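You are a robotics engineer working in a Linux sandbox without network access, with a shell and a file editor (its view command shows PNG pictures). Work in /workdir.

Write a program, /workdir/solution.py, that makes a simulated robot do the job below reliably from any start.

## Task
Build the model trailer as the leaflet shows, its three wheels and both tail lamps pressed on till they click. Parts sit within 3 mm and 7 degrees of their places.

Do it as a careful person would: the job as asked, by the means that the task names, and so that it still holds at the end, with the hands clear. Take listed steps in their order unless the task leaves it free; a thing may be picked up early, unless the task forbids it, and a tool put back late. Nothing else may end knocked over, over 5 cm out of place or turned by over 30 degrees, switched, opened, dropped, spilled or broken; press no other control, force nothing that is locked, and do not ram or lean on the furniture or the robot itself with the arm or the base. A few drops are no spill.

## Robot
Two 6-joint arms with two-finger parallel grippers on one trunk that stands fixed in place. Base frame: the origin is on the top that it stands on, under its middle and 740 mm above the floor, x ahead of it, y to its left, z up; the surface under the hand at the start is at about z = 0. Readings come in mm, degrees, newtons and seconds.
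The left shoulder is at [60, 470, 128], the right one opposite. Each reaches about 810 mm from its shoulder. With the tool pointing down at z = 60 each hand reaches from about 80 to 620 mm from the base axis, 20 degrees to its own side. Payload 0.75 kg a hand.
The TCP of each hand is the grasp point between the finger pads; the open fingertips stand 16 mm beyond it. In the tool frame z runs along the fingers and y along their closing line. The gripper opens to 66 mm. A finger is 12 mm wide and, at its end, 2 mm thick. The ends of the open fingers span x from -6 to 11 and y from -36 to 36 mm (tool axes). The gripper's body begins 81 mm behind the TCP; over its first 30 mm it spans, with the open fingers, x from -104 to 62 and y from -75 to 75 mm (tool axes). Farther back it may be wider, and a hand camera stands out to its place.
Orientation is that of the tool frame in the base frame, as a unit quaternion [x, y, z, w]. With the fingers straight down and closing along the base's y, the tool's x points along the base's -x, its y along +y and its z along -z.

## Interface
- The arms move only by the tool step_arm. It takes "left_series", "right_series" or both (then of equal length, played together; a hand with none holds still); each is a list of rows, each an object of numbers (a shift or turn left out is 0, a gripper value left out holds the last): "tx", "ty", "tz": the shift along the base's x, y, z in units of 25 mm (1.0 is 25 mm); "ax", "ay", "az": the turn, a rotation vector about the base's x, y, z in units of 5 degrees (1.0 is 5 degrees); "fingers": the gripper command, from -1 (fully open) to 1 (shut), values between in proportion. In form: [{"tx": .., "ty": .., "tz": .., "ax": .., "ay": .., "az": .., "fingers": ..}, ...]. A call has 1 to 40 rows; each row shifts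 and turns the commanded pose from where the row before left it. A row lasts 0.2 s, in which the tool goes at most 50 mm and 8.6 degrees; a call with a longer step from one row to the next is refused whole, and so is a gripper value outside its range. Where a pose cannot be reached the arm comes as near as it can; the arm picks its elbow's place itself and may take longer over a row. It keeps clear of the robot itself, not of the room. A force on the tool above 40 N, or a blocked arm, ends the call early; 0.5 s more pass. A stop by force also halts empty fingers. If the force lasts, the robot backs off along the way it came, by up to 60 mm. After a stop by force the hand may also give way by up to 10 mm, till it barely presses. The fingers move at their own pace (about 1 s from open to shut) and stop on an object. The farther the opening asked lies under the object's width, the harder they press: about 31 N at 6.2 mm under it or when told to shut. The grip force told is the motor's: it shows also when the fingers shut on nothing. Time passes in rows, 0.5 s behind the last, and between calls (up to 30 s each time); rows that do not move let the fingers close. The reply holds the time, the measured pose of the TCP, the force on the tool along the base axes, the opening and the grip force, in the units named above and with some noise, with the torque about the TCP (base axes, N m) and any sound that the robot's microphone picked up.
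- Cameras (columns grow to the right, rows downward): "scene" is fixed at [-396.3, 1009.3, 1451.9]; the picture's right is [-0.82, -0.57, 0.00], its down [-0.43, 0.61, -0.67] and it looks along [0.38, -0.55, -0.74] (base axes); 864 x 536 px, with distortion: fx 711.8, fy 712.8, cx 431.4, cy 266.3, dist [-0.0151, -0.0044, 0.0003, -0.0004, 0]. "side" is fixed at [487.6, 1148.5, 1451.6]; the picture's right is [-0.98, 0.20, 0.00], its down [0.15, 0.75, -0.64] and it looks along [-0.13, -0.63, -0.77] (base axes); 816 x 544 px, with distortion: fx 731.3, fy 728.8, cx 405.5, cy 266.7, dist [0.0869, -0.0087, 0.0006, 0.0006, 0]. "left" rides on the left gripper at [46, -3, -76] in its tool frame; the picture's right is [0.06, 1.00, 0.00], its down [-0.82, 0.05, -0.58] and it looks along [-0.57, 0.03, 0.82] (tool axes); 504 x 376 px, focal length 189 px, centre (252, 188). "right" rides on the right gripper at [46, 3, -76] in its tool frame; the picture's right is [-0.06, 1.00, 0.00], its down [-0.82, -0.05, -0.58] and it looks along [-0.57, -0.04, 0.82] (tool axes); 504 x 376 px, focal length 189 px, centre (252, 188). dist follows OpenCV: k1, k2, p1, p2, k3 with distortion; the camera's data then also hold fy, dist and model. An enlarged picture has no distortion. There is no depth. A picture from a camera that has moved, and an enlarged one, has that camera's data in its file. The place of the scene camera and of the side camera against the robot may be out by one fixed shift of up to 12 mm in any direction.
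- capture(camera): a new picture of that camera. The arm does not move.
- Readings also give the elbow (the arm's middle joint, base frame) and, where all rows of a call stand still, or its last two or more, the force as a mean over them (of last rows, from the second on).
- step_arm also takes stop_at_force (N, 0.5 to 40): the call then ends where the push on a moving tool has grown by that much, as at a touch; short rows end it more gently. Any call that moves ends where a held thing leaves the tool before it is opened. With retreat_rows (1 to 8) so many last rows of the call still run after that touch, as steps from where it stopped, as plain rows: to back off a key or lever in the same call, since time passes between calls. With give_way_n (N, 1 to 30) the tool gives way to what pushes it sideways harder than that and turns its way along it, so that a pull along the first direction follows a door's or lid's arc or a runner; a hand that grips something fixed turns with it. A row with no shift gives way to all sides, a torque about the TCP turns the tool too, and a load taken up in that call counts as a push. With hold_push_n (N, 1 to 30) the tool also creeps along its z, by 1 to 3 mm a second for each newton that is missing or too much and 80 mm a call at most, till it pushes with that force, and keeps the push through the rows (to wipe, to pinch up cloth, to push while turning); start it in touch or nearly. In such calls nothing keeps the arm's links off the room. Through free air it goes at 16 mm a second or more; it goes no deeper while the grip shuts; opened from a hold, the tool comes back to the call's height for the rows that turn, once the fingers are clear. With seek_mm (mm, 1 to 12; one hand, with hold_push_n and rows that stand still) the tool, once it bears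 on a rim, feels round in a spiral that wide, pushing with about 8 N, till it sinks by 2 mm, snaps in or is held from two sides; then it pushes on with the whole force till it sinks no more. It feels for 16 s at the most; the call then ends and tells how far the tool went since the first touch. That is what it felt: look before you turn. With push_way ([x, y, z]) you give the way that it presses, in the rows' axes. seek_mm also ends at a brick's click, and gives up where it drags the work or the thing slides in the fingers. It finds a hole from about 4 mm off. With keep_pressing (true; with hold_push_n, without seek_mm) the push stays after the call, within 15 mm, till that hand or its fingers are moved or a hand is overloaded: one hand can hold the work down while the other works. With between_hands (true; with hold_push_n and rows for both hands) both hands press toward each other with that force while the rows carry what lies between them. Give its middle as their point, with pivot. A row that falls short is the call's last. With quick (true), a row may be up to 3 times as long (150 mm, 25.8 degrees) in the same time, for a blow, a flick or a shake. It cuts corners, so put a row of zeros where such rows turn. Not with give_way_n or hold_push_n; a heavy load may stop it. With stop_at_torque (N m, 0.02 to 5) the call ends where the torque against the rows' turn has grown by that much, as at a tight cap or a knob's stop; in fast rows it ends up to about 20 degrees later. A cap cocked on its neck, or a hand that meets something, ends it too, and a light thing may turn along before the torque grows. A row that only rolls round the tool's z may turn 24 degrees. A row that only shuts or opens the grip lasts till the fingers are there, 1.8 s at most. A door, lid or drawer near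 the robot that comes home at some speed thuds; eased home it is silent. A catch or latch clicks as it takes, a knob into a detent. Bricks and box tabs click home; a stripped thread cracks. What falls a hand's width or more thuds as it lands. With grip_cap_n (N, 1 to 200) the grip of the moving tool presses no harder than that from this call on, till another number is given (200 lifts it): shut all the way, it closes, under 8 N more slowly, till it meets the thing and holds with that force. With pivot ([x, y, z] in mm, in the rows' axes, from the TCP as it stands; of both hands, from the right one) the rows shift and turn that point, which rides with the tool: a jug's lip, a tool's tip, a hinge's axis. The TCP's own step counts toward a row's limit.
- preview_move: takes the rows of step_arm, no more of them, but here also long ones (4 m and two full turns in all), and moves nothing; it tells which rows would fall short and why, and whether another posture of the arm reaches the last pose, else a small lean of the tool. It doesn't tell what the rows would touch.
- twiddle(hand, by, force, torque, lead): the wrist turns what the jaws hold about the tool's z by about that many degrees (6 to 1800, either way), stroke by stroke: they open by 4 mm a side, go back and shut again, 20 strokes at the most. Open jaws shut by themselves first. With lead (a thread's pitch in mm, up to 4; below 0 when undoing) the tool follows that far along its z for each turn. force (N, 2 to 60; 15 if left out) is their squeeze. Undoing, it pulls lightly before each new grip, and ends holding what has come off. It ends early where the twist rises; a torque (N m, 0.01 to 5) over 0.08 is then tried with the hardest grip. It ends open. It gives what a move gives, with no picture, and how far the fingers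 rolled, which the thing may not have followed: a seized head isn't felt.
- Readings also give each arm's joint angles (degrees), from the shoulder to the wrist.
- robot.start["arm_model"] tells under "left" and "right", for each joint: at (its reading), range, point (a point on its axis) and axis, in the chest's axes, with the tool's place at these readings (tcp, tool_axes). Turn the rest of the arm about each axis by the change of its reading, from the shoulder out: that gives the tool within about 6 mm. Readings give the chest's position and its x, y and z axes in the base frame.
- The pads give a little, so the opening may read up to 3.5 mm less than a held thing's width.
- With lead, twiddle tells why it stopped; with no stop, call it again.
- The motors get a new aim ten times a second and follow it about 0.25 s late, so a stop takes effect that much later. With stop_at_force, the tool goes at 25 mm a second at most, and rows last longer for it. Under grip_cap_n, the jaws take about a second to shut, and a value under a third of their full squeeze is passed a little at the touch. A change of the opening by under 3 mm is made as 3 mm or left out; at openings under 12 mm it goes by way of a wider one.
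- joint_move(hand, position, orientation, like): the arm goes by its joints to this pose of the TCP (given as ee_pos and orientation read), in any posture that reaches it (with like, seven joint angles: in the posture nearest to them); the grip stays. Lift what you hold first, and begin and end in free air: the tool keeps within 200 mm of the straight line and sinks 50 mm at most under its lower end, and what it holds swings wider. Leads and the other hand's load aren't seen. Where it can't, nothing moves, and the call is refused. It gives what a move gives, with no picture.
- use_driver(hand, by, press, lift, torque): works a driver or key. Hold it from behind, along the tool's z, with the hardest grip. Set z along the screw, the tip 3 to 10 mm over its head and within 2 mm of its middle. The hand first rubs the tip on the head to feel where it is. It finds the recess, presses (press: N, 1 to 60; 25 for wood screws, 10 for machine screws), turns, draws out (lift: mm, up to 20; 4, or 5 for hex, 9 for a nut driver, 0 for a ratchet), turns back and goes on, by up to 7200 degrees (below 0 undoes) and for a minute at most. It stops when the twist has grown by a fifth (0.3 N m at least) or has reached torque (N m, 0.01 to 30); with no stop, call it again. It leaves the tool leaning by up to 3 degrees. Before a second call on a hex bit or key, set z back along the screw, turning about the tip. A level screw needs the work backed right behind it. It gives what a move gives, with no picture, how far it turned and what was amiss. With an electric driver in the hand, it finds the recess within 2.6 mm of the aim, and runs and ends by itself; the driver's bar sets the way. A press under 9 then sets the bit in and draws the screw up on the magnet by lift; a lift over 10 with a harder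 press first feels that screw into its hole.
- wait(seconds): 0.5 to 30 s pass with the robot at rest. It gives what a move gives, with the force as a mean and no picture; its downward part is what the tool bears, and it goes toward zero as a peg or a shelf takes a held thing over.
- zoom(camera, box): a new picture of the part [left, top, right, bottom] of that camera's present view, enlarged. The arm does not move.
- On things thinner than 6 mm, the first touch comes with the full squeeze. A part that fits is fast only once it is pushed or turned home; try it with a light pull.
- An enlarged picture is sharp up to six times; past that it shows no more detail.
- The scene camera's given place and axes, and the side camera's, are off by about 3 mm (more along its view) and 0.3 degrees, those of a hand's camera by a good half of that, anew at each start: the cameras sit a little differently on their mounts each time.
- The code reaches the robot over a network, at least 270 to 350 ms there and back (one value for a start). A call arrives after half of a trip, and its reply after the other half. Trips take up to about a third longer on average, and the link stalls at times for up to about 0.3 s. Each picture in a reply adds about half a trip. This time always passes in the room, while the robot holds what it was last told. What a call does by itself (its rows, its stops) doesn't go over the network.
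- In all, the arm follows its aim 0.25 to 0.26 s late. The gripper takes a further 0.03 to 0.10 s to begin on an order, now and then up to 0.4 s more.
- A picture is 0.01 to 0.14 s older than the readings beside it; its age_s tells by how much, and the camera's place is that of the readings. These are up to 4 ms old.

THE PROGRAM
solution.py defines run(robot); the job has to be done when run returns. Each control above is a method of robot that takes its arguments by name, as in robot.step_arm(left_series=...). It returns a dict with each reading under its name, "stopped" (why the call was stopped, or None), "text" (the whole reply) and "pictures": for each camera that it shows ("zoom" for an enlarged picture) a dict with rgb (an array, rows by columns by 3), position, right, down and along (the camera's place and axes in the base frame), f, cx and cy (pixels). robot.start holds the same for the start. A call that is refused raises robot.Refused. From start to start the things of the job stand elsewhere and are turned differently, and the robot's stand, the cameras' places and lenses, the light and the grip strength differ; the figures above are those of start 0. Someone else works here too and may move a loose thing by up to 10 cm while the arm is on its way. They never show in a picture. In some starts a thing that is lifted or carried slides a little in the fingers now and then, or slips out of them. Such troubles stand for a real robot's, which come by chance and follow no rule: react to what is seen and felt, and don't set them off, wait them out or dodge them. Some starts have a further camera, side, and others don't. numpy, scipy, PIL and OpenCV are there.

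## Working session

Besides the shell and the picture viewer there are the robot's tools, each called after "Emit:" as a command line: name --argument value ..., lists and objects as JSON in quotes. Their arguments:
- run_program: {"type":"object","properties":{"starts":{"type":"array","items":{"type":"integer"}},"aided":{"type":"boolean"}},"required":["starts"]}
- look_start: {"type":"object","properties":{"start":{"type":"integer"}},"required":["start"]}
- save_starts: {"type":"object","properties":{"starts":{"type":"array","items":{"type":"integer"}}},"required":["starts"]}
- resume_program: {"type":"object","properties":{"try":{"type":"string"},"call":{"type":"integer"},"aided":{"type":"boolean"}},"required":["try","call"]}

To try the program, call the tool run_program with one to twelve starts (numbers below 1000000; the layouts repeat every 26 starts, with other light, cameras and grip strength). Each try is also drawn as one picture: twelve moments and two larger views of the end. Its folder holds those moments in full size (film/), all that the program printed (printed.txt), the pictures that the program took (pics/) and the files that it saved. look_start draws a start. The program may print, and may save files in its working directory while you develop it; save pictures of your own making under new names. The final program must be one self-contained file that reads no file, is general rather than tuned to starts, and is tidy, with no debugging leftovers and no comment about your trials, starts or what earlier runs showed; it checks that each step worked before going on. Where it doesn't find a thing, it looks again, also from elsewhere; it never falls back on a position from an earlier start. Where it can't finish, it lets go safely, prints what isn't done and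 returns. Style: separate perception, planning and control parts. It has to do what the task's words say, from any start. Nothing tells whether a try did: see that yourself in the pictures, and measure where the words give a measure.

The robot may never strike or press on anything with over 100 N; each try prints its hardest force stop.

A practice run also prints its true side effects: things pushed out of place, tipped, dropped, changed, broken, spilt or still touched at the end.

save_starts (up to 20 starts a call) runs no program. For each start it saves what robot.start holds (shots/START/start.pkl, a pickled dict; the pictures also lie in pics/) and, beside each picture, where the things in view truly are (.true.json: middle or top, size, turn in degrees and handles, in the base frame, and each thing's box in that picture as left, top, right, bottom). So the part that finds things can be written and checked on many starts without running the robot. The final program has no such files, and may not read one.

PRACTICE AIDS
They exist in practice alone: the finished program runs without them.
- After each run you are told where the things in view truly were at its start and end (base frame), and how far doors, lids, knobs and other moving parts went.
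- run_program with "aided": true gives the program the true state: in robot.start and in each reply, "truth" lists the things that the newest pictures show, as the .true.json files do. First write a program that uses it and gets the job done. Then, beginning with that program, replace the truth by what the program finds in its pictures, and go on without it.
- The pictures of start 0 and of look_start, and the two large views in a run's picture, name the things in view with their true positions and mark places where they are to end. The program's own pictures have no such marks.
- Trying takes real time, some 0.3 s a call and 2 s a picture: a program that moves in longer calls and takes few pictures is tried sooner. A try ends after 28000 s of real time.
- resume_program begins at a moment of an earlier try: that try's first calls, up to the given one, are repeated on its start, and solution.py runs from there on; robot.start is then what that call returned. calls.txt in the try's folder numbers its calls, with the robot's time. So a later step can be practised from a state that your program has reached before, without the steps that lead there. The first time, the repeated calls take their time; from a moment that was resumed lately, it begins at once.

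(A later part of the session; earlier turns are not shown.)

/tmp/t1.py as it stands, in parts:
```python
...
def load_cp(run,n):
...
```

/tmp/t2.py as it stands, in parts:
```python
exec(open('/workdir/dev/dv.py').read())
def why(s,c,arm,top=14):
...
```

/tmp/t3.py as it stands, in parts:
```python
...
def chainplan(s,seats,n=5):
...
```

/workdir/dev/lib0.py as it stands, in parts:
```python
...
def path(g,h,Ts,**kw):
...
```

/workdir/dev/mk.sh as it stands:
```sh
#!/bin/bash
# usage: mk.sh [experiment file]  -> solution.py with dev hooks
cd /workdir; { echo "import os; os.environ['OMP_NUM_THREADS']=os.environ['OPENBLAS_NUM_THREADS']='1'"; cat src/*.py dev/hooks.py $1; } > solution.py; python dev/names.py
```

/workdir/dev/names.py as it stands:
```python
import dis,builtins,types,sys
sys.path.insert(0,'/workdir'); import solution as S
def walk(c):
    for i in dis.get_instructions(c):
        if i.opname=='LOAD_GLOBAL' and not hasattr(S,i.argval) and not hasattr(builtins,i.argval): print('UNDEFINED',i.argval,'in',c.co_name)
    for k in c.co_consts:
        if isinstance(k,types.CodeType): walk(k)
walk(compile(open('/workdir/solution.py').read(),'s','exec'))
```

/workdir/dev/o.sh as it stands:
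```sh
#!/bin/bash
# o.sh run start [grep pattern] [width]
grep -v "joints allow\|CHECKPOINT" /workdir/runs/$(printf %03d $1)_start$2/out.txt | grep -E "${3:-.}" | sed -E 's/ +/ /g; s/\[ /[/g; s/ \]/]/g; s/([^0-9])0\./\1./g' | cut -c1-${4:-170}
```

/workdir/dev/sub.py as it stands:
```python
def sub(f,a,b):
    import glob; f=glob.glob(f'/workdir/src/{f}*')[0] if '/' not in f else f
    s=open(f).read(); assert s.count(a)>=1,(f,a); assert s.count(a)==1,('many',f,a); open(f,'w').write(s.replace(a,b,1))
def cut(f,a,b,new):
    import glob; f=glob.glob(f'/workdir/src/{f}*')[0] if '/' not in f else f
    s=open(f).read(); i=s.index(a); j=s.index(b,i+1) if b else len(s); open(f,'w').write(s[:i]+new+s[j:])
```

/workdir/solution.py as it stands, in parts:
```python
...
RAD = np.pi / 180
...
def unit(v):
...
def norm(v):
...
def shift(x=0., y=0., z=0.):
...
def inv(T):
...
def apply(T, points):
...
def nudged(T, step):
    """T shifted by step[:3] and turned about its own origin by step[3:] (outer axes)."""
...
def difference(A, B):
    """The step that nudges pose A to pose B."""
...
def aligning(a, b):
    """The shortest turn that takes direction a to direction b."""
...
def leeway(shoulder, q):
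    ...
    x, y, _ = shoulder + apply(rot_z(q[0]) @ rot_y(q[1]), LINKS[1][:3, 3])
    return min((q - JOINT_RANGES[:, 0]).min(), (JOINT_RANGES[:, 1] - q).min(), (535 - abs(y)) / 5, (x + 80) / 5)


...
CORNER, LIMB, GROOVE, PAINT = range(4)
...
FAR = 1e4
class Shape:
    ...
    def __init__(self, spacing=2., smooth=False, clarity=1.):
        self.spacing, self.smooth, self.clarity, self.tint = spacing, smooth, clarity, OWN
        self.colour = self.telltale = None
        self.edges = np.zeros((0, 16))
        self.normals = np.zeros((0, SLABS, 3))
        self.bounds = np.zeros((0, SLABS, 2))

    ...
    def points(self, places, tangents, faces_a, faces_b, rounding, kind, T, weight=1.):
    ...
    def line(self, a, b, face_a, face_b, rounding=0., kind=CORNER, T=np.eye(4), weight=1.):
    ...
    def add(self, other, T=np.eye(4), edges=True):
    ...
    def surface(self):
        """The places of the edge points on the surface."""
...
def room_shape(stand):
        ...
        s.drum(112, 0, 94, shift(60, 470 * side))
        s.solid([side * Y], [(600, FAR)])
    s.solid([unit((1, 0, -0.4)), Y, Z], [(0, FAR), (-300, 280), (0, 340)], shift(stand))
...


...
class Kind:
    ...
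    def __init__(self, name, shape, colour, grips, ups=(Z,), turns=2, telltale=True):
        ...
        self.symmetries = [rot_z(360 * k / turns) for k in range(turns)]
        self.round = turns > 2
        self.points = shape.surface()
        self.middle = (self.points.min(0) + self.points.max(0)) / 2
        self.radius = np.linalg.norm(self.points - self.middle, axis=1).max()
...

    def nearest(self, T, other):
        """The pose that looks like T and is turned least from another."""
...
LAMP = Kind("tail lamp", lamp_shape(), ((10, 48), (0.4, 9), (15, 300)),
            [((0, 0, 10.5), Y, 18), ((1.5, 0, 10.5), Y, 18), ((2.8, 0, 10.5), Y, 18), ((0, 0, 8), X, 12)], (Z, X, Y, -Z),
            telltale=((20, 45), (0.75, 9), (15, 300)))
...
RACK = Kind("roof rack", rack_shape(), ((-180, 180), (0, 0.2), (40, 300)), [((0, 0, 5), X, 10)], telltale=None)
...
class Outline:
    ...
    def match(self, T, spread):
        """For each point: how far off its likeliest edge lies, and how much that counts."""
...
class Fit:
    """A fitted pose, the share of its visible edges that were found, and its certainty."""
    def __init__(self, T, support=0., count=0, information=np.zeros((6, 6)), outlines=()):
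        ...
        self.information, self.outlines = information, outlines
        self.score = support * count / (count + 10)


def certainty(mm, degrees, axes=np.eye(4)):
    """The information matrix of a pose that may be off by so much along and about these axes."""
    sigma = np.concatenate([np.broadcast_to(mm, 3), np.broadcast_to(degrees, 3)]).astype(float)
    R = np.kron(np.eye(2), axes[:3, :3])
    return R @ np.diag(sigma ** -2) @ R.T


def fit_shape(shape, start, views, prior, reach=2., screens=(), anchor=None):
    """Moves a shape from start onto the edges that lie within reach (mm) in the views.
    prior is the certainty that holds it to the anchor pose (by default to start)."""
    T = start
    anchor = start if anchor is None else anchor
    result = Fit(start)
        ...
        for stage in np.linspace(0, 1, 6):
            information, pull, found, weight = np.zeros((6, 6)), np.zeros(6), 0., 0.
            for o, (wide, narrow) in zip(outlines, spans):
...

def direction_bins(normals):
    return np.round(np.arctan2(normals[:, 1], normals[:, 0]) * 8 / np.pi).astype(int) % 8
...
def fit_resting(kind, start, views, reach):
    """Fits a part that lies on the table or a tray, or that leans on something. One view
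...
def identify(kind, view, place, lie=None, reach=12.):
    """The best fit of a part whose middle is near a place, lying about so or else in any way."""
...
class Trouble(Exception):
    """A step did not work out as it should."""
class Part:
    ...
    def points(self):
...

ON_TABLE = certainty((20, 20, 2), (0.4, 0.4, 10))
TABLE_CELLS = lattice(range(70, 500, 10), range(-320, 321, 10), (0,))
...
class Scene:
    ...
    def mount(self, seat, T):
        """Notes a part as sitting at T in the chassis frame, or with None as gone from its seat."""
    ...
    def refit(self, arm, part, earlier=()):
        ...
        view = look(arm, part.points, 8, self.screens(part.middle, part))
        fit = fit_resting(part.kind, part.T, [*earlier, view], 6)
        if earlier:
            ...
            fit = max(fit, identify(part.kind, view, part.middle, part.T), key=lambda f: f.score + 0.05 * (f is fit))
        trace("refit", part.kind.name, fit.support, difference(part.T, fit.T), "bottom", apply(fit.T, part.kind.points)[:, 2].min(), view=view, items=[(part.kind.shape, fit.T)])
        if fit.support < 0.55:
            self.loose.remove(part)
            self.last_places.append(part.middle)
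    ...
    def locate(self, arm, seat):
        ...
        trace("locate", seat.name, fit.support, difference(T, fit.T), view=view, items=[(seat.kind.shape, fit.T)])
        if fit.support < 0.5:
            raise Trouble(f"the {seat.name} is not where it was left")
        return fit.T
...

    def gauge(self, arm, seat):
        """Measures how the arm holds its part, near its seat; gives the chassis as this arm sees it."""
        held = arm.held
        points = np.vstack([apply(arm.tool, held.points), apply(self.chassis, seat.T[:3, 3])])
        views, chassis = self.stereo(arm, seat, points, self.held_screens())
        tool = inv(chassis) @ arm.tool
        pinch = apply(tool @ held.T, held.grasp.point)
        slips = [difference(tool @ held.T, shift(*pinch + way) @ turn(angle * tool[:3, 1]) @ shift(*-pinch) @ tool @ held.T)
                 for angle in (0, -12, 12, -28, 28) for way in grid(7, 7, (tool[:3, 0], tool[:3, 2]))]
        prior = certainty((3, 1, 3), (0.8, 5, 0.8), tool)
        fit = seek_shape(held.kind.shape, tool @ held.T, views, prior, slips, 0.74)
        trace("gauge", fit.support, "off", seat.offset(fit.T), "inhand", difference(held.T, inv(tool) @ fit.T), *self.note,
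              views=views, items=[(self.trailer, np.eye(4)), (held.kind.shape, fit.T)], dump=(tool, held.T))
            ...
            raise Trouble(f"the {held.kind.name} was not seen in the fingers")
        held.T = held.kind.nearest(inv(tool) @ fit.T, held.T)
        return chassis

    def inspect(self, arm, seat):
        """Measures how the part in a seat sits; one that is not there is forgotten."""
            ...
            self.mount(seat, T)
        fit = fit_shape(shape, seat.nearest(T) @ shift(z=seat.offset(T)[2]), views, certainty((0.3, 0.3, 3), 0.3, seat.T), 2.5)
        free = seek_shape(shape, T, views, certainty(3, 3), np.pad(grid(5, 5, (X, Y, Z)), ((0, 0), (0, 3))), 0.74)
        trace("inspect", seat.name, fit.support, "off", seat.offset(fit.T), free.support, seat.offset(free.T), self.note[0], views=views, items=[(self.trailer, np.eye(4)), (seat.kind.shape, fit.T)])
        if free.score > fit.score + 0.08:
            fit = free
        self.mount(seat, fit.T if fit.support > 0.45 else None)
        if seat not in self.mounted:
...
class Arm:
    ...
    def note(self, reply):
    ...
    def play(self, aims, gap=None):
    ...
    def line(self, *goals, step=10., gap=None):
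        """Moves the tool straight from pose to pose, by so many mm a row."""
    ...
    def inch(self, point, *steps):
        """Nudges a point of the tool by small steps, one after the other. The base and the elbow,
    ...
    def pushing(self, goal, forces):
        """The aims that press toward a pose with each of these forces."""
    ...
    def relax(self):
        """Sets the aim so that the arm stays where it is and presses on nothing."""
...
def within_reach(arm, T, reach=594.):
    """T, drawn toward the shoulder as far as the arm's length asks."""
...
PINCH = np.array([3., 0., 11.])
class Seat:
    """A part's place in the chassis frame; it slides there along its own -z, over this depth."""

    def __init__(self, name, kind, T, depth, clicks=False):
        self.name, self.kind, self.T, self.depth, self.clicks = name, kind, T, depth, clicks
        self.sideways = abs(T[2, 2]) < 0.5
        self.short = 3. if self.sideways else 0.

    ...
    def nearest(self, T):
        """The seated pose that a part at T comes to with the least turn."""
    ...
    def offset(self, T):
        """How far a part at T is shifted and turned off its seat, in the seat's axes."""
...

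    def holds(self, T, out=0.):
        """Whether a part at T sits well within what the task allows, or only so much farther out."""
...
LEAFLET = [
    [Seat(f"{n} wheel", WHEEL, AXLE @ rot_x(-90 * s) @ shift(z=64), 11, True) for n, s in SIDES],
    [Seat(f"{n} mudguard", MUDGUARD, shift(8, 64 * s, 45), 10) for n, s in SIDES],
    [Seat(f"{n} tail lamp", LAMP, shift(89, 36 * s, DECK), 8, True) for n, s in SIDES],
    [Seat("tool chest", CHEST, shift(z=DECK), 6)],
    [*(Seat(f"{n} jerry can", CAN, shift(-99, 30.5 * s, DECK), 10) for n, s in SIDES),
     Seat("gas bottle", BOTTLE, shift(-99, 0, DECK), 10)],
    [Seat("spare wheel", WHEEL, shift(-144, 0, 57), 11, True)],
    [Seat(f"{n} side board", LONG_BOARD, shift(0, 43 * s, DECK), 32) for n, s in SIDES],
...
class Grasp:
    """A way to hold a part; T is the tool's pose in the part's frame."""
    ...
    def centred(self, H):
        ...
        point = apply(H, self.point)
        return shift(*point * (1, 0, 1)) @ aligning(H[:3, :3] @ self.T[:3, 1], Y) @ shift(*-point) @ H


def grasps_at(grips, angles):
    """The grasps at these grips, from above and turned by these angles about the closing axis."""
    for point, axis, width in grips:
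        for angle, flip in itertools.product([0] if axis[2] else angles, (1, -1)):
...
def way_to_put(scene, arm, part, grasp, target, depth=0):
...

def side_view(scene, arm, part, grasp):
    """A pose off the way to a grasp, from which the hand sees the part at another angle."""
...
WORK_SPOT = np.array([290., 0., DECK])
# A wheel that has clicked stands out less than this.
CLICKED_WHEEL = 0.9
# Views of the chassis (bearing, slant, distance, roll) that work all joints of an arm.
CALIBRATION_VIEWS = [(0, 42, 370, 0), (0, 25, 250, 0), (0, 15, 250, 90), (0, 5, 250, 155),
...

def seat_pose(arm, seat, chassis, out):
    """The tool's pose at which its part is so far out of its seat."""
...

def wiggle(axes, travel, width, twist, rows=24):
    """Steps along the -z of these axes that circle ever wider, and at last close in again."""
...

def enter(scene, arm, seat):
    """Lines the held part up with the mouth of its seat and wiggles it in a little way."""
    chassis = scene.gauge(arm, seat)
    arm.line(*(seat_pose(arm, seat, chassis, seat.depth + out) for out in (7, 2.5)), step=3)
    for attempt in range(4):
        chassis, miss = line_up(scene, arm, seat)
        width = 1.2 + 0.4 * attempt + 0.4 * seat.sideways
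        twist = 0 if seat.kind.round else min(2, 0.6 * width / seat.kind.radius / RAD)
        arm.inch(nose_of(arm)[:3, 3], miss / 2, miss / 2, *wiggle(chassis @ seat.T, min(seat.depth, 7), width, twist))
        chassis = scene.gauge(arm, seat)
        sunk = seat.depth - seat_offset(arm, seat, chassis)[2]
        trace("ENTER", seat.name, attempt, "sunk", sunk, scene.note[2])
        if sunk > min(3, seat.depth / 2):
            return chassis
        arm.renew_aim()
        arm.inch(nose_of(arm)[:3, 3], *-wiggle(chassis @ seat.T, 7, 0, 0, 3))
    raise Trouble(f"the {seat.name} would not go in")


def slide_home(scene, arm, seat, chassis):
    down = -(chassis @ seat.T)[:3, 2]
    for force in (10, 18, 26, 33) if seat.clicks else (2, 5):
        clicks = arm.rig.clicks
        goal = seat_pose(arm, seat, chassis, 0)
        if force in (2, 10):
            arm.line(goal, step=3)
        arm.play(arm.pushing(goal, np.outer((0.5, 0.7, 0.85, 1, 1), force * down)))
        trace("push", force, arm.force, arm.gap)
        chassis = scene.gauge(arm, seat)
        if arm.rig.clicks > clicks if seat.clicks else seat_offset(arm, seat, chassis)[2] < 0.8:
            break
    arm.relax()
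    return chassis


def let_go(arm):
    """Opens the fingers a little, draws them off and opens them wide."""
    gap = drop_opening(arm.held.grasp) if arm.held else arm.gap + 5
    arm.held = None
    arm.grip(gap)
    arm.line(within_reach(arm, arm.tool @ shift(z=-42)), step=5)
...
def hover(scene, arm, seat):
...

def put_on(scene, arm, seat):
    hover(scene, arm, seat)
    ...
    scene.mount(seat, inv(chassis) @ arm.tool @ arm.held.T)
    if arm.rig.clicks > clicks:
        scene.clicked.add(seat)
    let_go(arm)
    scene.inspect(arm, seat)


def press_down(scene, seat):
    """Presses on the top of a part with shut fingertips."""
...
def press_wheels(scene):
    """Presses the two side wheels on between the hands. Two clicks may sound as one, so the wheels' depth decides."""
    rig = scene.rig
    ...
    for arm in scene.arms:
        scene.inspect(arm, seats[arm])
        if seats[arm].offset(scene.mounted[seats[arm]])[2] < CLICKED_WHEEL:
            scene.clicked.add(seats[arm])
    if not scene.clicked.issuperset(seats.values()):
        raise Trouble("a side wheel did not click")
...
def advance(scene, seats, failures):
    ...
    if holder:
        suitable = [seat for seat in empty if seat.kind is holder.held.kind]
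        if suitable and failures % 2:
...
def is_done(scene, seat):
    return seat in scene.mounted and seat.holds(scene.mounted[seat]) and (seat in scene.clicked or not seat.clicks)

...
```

```bash
cd /workdir; cat > /tmp/e3.py <<'EOF'
import sys; sys.path.insert(0,'/workdir/dev')
from sub import *
sub('10','''        self.colour = self.telltale = None
''','''        self.colour = self.telltale = None
        self.round = False
''')
sub('14','''        self.round = turns > 2
        self.points = shape.surface()
''','''        self.round = shape.round = turns > 2
        self.points = shape.surface()
        self.nose = self.points[self.points[:, 2] < self.points[:, 2].min() + 0.5]
''')
cut('20','''            information, pull, found, weight = np.zeros''','def direction_bins','''            information, pull, tally = np.zeros((6, 6)), np.zeros(6), np.zeros((2, 3, 3))
            for o, (wide, narrow) in zip(outlines, spans):
                spread = max(narrow, wide * 0.4 ** stage)
                errors, trust = o.match(T, spread)
                slopes = o.slopes(T)
                weighted = slopes.T * (trust * o.weights / (2 * spread) ** 2)
                information += weighted @ slopes
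                pull += weighted @ errors
                across = unit(slopes[:, :3])
                counted = across.T * o.weights * np.where(o.crease & (o.kinds == CORNER), 0.3, 1)
                tally += counted * trust @ across, counted @ across
            no_spin = certainty(FAR, (FAR, FAR, 0.01 if shape.round else FAR), T)
            T = nudged(T, np.linalg.solve(information + prior + no_spin, pull + prior @ difference(T, anchor)))
        result = Fit(T, share_found(*tally) / shape.clarity, sum(len(o.places) for o in outlines), information, outlines)
    return result


def seek_shape(shape, start, views, prior, steps, good=0.8, screens=()):
    """The fit near start or, failing a good one, a clearly better one from start nudged by one of these steps."""
    best = near = fit_shape(shape, start, views, prior, 2.5, screens)
    for step in [np.zeros(6), *steps]:
        if best.support > good:
            break
        best = max(best, fit_shape(shape, nudged(start, step), views, prior, 6, screens), key=lambda f: f.score)
    return near.unless(best, 0.05)


''')
sub('20','''        self.score = support * count / (count + 10)
''','''        self.score = support * count / (count + 10)

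    def unless(self, other, lead=0.08):
        """This fit, unless another is clearly better."""
        return other if other.score > self.score + lead else self


def share_found(found, sought):
    """The share of the edges that were found, from the second moments of their normals. It is
    less where those that run one way are missing, since the shape may then slide along the others."""
    share = np.trace(found) / np.trace(sought)
    found, sought = (M + (0.01 * np.trace(M) + 1e-9) * np.eye(3) for M in (found, sought))
    weakest = np.linalg.eigvals(np.linalg.solve(sought, found)).real.min()
    return min(share, (share + weakest) / 2 + 0.1)
''')
cut('30','''        fit = fit_resting(part.kind, part.T, [*earlier, view], 6)''','''        trace("refit"''','''        shape, close_by = part.kind.shape, certainty((3, 3, 0.1), (0.1, 0.1, 3))
        fit = fit_resting(part.kind, part.T, [*earlier, view], 6)
        if earlier:
            fit = fit_shape(shape, fit.T, [view], close_by, 2)
        if norm(fit.T[:3, 3] - part.T[:3, 3]) > 5:
            fit = fit_shape(shape, part.T, [view], close_by, 3).unless(fit)
        if fit.support < 0.65:
            fit = fit.unless(identify(part.kind, view, part.middle, part.T))
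''')
sub('30','''        if fit.support < 0.55:
            self.loose.remove(part)''','''        if fit.support < 0.5:
            self.loose.remove(part)''')
sub('30','''        fit = fit_shape(shape, seat.nearest(T) @ shift(z=seat.offset(T)[2]), views, certainty((0.3, 0.3, 3), 0.3, seat.T), 2.5)
''','''        fit = fit_guided(seat, T, views)
''')
sub('30','''        if free.score > fit.score + 0.08:
            fit = free
''','''        fit = fit.unless(free)
''')
sub('30','''    def gauge(self, arm, seat):
        """Measures how the arm holds its part, near its seat; gives the chassis as this arm sees it."""''','''    def gauge(self, arm, seat, entered=False):
        """Measures how the arm holds its part, near or in its seat; gives the chassis as this arm sees it."""''')
sub('30','''prior, slips, 0.74)
''','''prior, slips, 0.72)
        if entered:
            fit = fit_guided(seat, tool @ held.T, views).unless(fit, 0.12)
''')
sub('30','''        held.T = held.kind.nearest(inv(tool) @ fit.T, held.T)
''','''        held.T = held.kind.nearest(inv(tool) @ fit.T, held.T)
        held.grasp = held.grasp.slid(held.T)
''')
sub('30','''ON_TABLE = ''','''def fit_guided(seat, T, views):
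    """Fits a part near T, in the chassis frame, as one that can only slide along its seat."""
    start = seat.nearest(T) @ shift(z=seat.offset(T)[2])
    return fit_shape(seat.kind.shape, start, views, certainty((0.3, 0.3, 2), 0.3, seat.T), 2.5)


ON_TABLE = ''')
sub('44','''        return shift(*point * (1, 0, 1)) @ aligning(H[:3, :3] @ self.T[:3, 1], Y) @ shift(*-point) @ H
''','''        return shift(*point * (1, 0, 1)) @ aligning(H[:3, :3] @ self.T[:3, 1], Y) @ shift(*-point) @ H

    def slid(self, H):
        """The grasp after the part has slid to this pose in the tool frame."""
        return Grasp(apply(inv(H), PINCH), H[1, :3], H[2, :3], self.width)
''')
sub('44','''its own -z, over this depth."""

    def __init__(self, name, kind, T, depth, clicks=False):
        self.name, self.kind, self.T, self.depth, self.clicks = name, kind, T, depth, clicks
''','''its own -z, over this depth.
    A part that clicks stands out less than its click once it has."""

    def __init__(self, name, kind, T, depth, click=None):
        self.name, self.kind, self.T, self.depth, self.click = name, kind, T, depth, click
''')
sub('44','''    def holds(self, T, out=0.):''','''    def has_entered(self, T):
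        """Whether all of the leading end of a part at T is past the mouth."""
        sunk = self.depth - (apply(T, self.kind.nose) - apply(self.nearest(T), self.kind.nose)) @ self.T[:3, 2]
        return sunk.mean() > min(3.1, 0.55 * self.depth) and sunk.min() > 1.8 and norm(self.offset(T)[:2]) < 3

    def holds(self, T, out=0.):''')
sub('44','shift(z=64), 11, True)','shift(z=64), 11, 0.9)')
sub('44','DECK), 8, True)','DECK), 8, 0.15)')
sub('44','57), 11, True)','57), 11, 0.9)')
sub('44','''def side_view(''','''def way_to_seat(scene, arm, seat):
    """The pose at which an arm can leave its part in a seat, as it holds it now; None if it cannot."""
    score, target = way_to_put(scene, arm, arm.held, arm.held.grasp, seat.target(scene.chassis), seat.depth)
    trace("hold", score)
    return target if score > -0.7 else None


def side_view(''')
sub('12','[(600, FAR)]','[(625, FAR)]')
sub('05','(535 - abs(y))','(555 - abs(y))')
sub('50','''# A wheel that has clicked stands out less than this.
CLICKED_WHEEL = 0.9
''','')
cut('50','def seat_pose','def wiggle','''def held_pose(arm, chassis):
    """The held part's pose in the chassis frame."""
    return inv(chassis) @ arm.tool @ arm.held.T


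def seat_pose(arm, seat, chassis, out):
    """The tool's pose at which its part is so far out of its seat."""
    return chassis @ seat.nearest(held_pose(arm, chassis)) @ shift(z=out) @ inv(arm.held.T)


def nose_of(arm):
    """The pose of the held part's leading end."""
    return arm.tool @ arm.held.T @ shift(z=arm.held.kind.nose[0, 2])


def miss_of(arm, seat, chassis):
    """The step across a seat that takes the held part's nose to its mouth, and the gap along it."""
    axis, nose = (chassis @ seat.T)[:3, 2], nose_of(arm)
    miss = difference(nose, seat_pose(arm, seat, chassis, seat.depth) @ inv(arm.tool) @ nose)
    gap = -miss[:3] @ axis
    return miss + np.pad(gap * axis, (0, 3)), gap


def approach(scene, arm, seat, chassis):
    """Brings the held part onto the axis of its seat, and along that to just before the mouth."""
    if way_to_seat(scene, arm, seat) is None:
        raise Trouble(f"the {seat.name} has slid in the fingers")
    gap = 7 if seat.sideways else max(7, miss_of(arm, seat, chassis)[1] - 3)
    arm.line(*(within_reach(arm, seat_pose(arm, seat, chassis, seat.depth + out)) for out in (gap, 7, 2.5)), step=3)


def line_up(scene, arm, seat):
    """Centres the held part on the mouth of its seat; gives the chassis."""
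    for count in range(4):
        chassis = scene.gauge(arm, seat)
        axis, (miss, gap) = (chassis @ seat.T)[:3, 2], miss_of(arm, seat, chassis)
        error = norm(miss[:3]) + abs(miss[3:] @ axis) * RAD * seat.kind.radius
        trace("align", miss, "gap", gap, "error", error)
        if error > 5 or norm(miss[3:]) > min(5, 2.5 / seat.kind.radius / RAD):
            approach(scene, arm, seat, chassis)
        elif error < 0.7 + 0.2 * count or count == 3:
            break
        else:
            arm.inch(nose_of(arm)[:3, 3], 0.85 * (miss + np.pad((np.clip(gap, 1, 4) - gap) * axis, (0, 3))))
    return chassis


''')
cut('50','def enter','def let_go','''def enter(scene, arm, seat):
    """Lines the held part up with the mouth of its seat and wiggles it in a little way. An arm
    that bears down on something creeps outward, so the wiggle drifts toward the shoulder."""
    chassis = scene.gauge(arm, seat)
    for attempt in range(3):
        approach(scene, arm, seat, chassis)
        chassis = line_up(scene, arm, seat)
        mouth, width = chassis @ seat.T, 1.2 + 0.3 * attempt + 0.4 * seat.sideways
        twist = 0 if seat.kind.round else min(2, 0.6 * width / seat.kind.radius / RAD)
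        for again in range(1 if seat.sideways else 3):
            miss, gap = miss_of(arm, seat, chassis)
            steps = wiggle(mouth, 1.5 if again else min(seat.depth, 7), width, twist)
            if not again:
                miss[:3] -= gap * mouth[:3, 2]
                steps[:, :2] += 0.7 * (not seat.sideways) * unit(arm.shoulder[:2] - mouth[:2, 3]) / len(steps)
            elif norm(miss[3:]) > 6:
                break
            arm.inch(nose_of(arm)[:3, 3], miss / 2, miss / 2, *steps)
            chassis = scene.gauge(arm, seat)
            trace("ENTER", seat.name, 3 * attempt + again, "sunk", -miss_of(arm, seat, chassis)[1], scene.note[2])
            if seat.has_entered(held_pose(arm, chassis)):
                return chassis
        arm.relax()
    arm.line(seat_pose(arm, seat, chassis, seat.depth + 7), step=3)
    raise Trouble(f"the {seat.name} would not go in")


def slide_home(scene, arm, seat, chassis):
    """Pushes the part that has entered its seat down till it sits or clicks; gives the chassis."""
    clicks = arm.rig.clicks
    arm.line(seat_pose(arm, seat, chassis, 0), step=3)
    for force in (10, 18, 26, 33) if seat.click else (2, 5):
        arm.play(arm.pushing(seat_pose(arm, seat, chassis, 0), np.outer((0.5, 0.7, 0.85, 1, 1), -force * Z)))
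        trace("push", force, arm.force, arm.gap)
        chassis = scene.gauge(arm, seat, entered=not seat.click)
        if arm.rig.clicks > clicks if seat.click else seat.offset(held_pose(arm, chassis))[2] < 1:
            break
    arm.relax()
    if not seat.has_entered(held_pose(arm, chassis)) and arm.rig.clicks == clicks:
        raise Trouble(f"the {seat.name} has missed its seat")
    return chassis


''')
sub('50','''    held = arm.held
    for _ in range(3):
        planned = scene.chassis
        score, target = way_to_put(scene, arm, held, held.grasp, seat.target(planned), seat.depth)
        if score <= 0:
            break
''','''    held = arm.held
    for _ in range(3):
        planned, target = scene.chassis, way_to_seat(scene, arm, seat)
        if target is None:
            break
''')
cut('50','def put_on','def press_down','''def check_click(scene, arm, seat, heard=False):
    """Inspects a part that was pressed. A click may go unheard, and two may sound as one, so the depth counts too."""
    scene.inspect(arm, seat)
    if heard or seat.offset(scene.mounted[seat])[2] < seat.click:
        scene.clicked.add(seat)


def put_on(scene, arm, seat):
    hover(scene, arm, seat)
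    clicks = arm.rig.clicks
    chassis = enter(scene, arm, seat)
    if seat.sideways:
        arm.inch(nose_of(arm)[:3, 3], *wiggle(chassis @ seat.T, seat.offset(held_pose(arm, chassis))[2] - 2, 0.5, 0, 8))
    else:
        chassis = slide_home(scene, arm, seat, chassis)
    scene.mount(seat, held_pose(arm, chassis))
    let_go(arm)
    if seat.click and not seat.sideways:
        check_click(scene, arm, seat, arm.rig.clicks > clicks)
    else:
        scene.inspect(arm, seat)


''')
sub('50','''        if arm.rig.clicks > clicks:
            scene.clicked.add(seat)
            break''','''        if arm.rig.clicks > clicks:
            break''')
sub('50','''    scene.inspect(arm, seat)
    if seat not in scene.clicked:''','''    check_click(scene, arm, seat, arm.rig.clicks > clicks)
    if seat not in scene.clicked:''')
sub('50',''' Two clicks may sound as one, so the wheels' depth decides."""''','"""')
sub('50','''        scene.inspect(arm, seats[arm])
        if seats[arm].offset(scene.mounted[seats[arm]])[2] < CLICKED_WHEEL:
            scene.clicked.add(seats[arm])
''','''        check_click(scene, arm, seats[arm], rig.clicks - clicks > 1)
''')
sub('60','not seat.clicks)','not seat.click)')
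sub('60','''if seat.kind is holder.held.kind]''','''if seat.kind is holder.held.kind and way_to_seat(scene, holder, seat) is not None]''')
EOF
python /tmp/e3.py; dev/mk.sh /tmp/x.py; grep -n "clicks\b" solution.py | grep "seat.clicks"; for s in 1 2 5 6 8 9 13; do dev/o.sh 21 $s "push (10|18|26|33)|gauge" 60 | grep -A1 push | grep -v "^--" | awk '/push/{printf "%s:",$4} /gauge/{printf "%s ",$8} END{print ""}'; done
cat > /tmp/t8.py <<'EOF'
__name__='x'; exec(open('/tmp/t3.py').read()); __name__='y'; exec(open('/tmp/t2.py').read().split('\n',1)[1])
def cps(run): return sorted(int(os.path.basename(f)[:-4]) for f in glob.glob(f'/workdir/runs/{run}/cp/*'))
def lc(run,i):
    s=load_cp(run,cps(run)[i]); return s
if len(sys.argv)==1:
    s=lc('021_start1',9); c=[p for p in s.loose if p.kind is RACK][0]; print(c.middle,c.T[2]); chainplan(s,LEAFLET[8]); why(s,c,s.rig.right,3)
    s=lc('021_start13',3); c=[p for p in s.loose if p.kind is LAMP][0]; print(c.middle,c.T[2]); chainplan(s,LEAFLET[2][1:]); why(s,c,s.rig.right,3)
    s=lc('021_start9',3); chainplan(s,LEAFLET[2][1:])
EOF
python /tmp/t8.py
```

```text
10:.57 18:.36 26:-.45 10:.52 18:.42 26:-.47 10:1.41 18:1.38 26:.4 
10:.67 18:.5 26:-.35 10:.61 18:.45 26:-.42 10:1.73 18:1.57 26:.77 
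10:.67 18:.53 26:-.29 10:.57 18:-.47 10:1.37 18:1.17 26:.17 
10:.51 18:.42 26:-.33 10:.58 18:.42 26:-.49 10:1.39 18:1.01 26:.27 
10:.72 18:-1.7 10:.68 18:-.4 10:1.39 18:1.17 26:.24 
10:.76 18:-.28 26:-.27 33:-.27 10:1.56 18:1.45 26:.55 
10:.28 18:-.75 10:11.26 18:4.52 26:7.36 33:6.48 10:1.48 18:1.45 26:.5 
[ 130.  -160.     6.5] [0. 0. 1. 0.]
  TROUBLE no grasp takes the roof rack to its place
[0. 0. 5.] 10 z[ 0.  0. -1.] x[0. 1. 0.] [-0.8 71.   1.5  9.5 10. ] q[ 78.   7. 126.  -2.  45. 168.]
[0. 0. 5.] 10 z[ 0.  0. -1.] x[-0. -1.  0.] [-0.8 71.  15.5  9.5 10. ] q[ 78.   8. 125.  -2.  46. -11.]
[0. 0. 5.] 10 z[ 0.  0. -1.] x[ 0. -1.  0.] [-0.8 71.  15.5  9.5 10. ] q[ 78.   8. 125.  -2.  46. -11.]
[118.14 -26.78  14.96] [ 0.    1.   -0.   14.96]
  TROUBLE no grasp takes the right tail lamp to its place
[0. 0. 8.] 12 z[ 0. -0. -1.] x[-0.95 -0.32 -0.  ] [15.2 75.  15.8  9.5  8.2] q[84. 27. 92. -4. 61. 65.]
[0. 0. 8.] 12 z[ 0. -0. -1.] x[-0.95 -0.32 -0.  ] [15.2 75.  15.8  9.5  8.2] q[84. 27. 92. -4. 61. 65.]
[0. 0. 8.] 12 z[ 0.12  0.04 -0.99] x[-0.94 -0.32 -0.13] [12.7 66.6 14.6  5.8 10. ] q[ 87.  25.  96. -13.  57.  73.]
   tail lamp [ 197. -529.   13.] [-0.  0.  1.] -> None right [ 2.8  0.  10.5] 18 [-0.13  0.03 -0.99] [-0.07 -0.11 -0.99] [ 180. -130.    0.] [0. 0. 1.] 14.2s
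   tail lamp [ 180. -130.    8.] [0. 0. 1.] -> right tail lamp right [ 2.8  0.  10.5] 18 [ 0.13  0.22 -0.97] [ 0.26  0.   -0.97] [156. -10.  47.] [0. 0. 1.] 0.9s
```

```bash
cd /workdir; ls; ls src dev; wc -l src/*; cat dev/mk.sh; cat dev/x_full.py
```

```text
dev
pics
runs
shots
solution.py
src
start0
dev:
__pycache__
drift.py
dv.py
ent.py
f.sh
g.pkl
hooks.py
jl.py
lib0.py
meas.py
mk.sh
mon.sh
names.py
o.sh
pm.py
show.py
sub.py
truth.py
view.py
x_full.py

src:
00_head.py
05_kin.py
10_shape.py
12_models.py
14_parts.py
20_vision.py
25_calib.py
28_detect.py
30_eyes.py
40_control.py
42_routes.py
44_grasps.py
50_handling.py
60_job.py
   111 src/00_head.py
    51 src/05_kin.py
   163 src/10_shape.py
    93 src/12_models.py
   154 src/14_parts.py
   296 src/20_vision.py
    77 src/25_calib.py
   168 src/28_detect.py
   216 src/30_eyes.py
   165 src/40_control.py
    94 src/42_routes.py
   312 src/44_grasps.py
   407 src/50_handling.py
   140 src/60_job.py
  2447 total
#!/bin/bash
# usage: mk.sh [experiment file]  -> solution.py with dev hooks
cd /workdir; { echo "import os; os.environ['OMP_NUM_THREADS']=os.environ['OPENBLAS_NUM_THREADS']='1'"; cat src/*.py dev/hooks.py $1; } > solution.py; python dev/names.py
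PATIENCE=4
_do=do_step
def do_step(scene,seats):
    if seats is LEAFLET[0]: trace('missing',{k.name:n for k,n in missing_parts(scene).items() if n}); checkpoint(scene,'surveyed')
    try: _do(scene,seats); ok=True
    except Trouble:
        ok=False; stand_clear(scene); _S['bad']=_S.get('bad',0)+1
    trace('DONE',seats[0].name,ok,'wall',round(_time.time()-_S['t0']),'cpu',round(_time.process_time()),'pics',_S['pic']); checkpoint(scene,seats[0].name)
    if _S.get('bad',0)>=2: raise Trouble('two steps failed')
_run=run
def run(robot):
    try: _run(robot)
    except Exception: trace(_tb.format_exc())
```

```bash
cd /workdir; cat src/60_job.py
```

```text
# =============================================================================
# The job
# =============================================================================

# How often a step of the leaflet may go wrong.
PATIENCE = 8


def fit_part(scene, seats):
    """Takes a loose part to one of these seats, or else moves one so that this can be done."""
    def supplied():
        return [seat for seat in seats if any(part.kind is seat.kind for part in scene.loose)]

    if not supplied():
        survey(scene, [seats[0].kind])
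    if not supplied():
        raise Trouble(f"no {seats[0].kind.name} was found")
    plan, seat = plan_move(scene, supplied())
    trace("=== plan", plan.part.kind.name, seat and seat.name, plan.arm.name, plan.score, plan.grasp.width, plan.grasp.T[:3, 2], plan.arm.joints(plan.target @ plan.grasp.T).round())
    if seat and plan.part.middle[1] * plan.arm.side > 150:
        watch(plan.arm.other, plan.target[:3, 3] + 15 * Z)
    else:
        park(plan.arm.other)
    pick(scene, plan)
    if seat:
        put_on(scene, plan.arm, seat)
    else:
        set_down(scene, plan.arm, plan.target)


def free_hands(scene):
    """Draws both hands off whatever they touch, and notes a part that has slipped out."""
    for arm in scene.arms:
        arm.relax()
        if arm.held and arm.gap < arm.held.grasp.width / 3:
            scene.last_places.append(arm.tool[:3, 3])
            arm.held = None
        if not arm.held and arm.tool[2, 3] < 130:
            let_go(arm)
    for arm in sorted(scene.arms, key=lambda a: bool(a.held)):
        park(arm)


def recover(scene):
    """Brings the hands clear after a step went wrong, and finds the chassis again."""
    free_hands(scene)
    arm = min(scene.arms, key=lambda a: bool(a.held))
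    go(arm, viewpoint(arm, apply(scene.chassis, CHASSIS_MIDDLE), 0, 35, 330), OPEN)
    scene.track_chassis(arm)
    park(arm)


def put_away(scene, arm):
    """Sets down what a hand holds, the right way up if it can."""
    ways = [way_to_put(scene, arm, arm.held, arm.held.grasp, T) for T in resting_poses(scene, arm, arm.held)]
    set_down(scene, arm, max(ways, key=lambda way: way[0])[1])


def advance(scene, seats, failures):
    """Does the next thing that this step of the leaflet needs."""
    empty = [seat for seat in seats if seat not in scene.mounted]
    askew = [seat for seat in seats if seat in scene.mounted and not seat.holds(scene.mounted[seat], 7 * seat.sideways)]
    holder = next((arm for arm in scene.arms if arm.held), None)
    if holder:
        suitable = [seat for seat in empty if seat.kind is holder.held.kind and way_to_seat(scene, holder, seat) is not None]
        if suitable and failures % 2:
            put_on(scene, holder, suitable[0])
        else:
            put_away(scene, holder)
    elif askew:
        scene.loose.append(Part(askew[0].kind, scene.chassis @ scene.mounted[askew[0]]))
        scene.mount(askew[0], None)
    elif empty:
        off = difference(scene.chassis, scene.work_pose)
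        if norm(off[:2]) > 30 or abs(off[5]) > 12 or failures > 1:
            bring_chassis(scene)
        fit_part(scene, empty)
    elif seats[0].sideways:
        press_wheels(scene)
    else:
        press_down(scene, next(seat for seat in seats if not is_done(scene, seat)))


def is_done(scene, seat):
    return seat in scene.mounted and seat.holds(scene.mounted[seat]) and (seat in scene.clicked or not seat.click)


def do_step(scene, seats):
    """Works at one step of the leaflet till it is done, or has gone wrong too often."""
    failures, shaken = 0, False
    for _ in range(4 * PATIENCE):
        try:
            if shaken:
                recover(scene)
            shaken = False
            if all(is_done(scene, seat) for seat in seats):
                return
            advance(scene, seats, failures)
        except Trouble as trouble:
            trace("TROUBLE", trouble)
            failures, shaken = failures + 1, True
            if failures >= PATIENCE:
                raise
    raise Trouble(f"the {seats[0].kind.name} would not sit in its place")


def prepare(scene):
    """Gets to know the arms, the room and the parts."""
    for step in (calibrate_arms, find_stand, survey):
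        for tries_left in (2, 1, 0):
            try:
                step(scene)
                break
            except Trouble:
                if not tries_left:
                    raise


def stand_clear(scene):
    """Sets down whatever is still held, and takes both hands away."""
    with contextlib.suppress(Trouble):
        free_hands(scene)
    for arm in scene.arms:
        with contextlib.suppress(Trouble):
            if arm.held:
                put_away(scene, arm)
            park(arm)


def run(robot):
    scene = Scene(Rig(robot))
    try:
        prepare(scene)
        for seats in LEAFLET:
            do_step(scene, seats)
    except Trouble as trouble:
        print(f"Giving up: {trouble}.")
    stand_clear(scene)
    undone = [seat.name for seat in SEATS if not is_done(scene, seat)]
    print(f"Not done: {', '.join(undone)}." if undone else "The trailer is built.")
```

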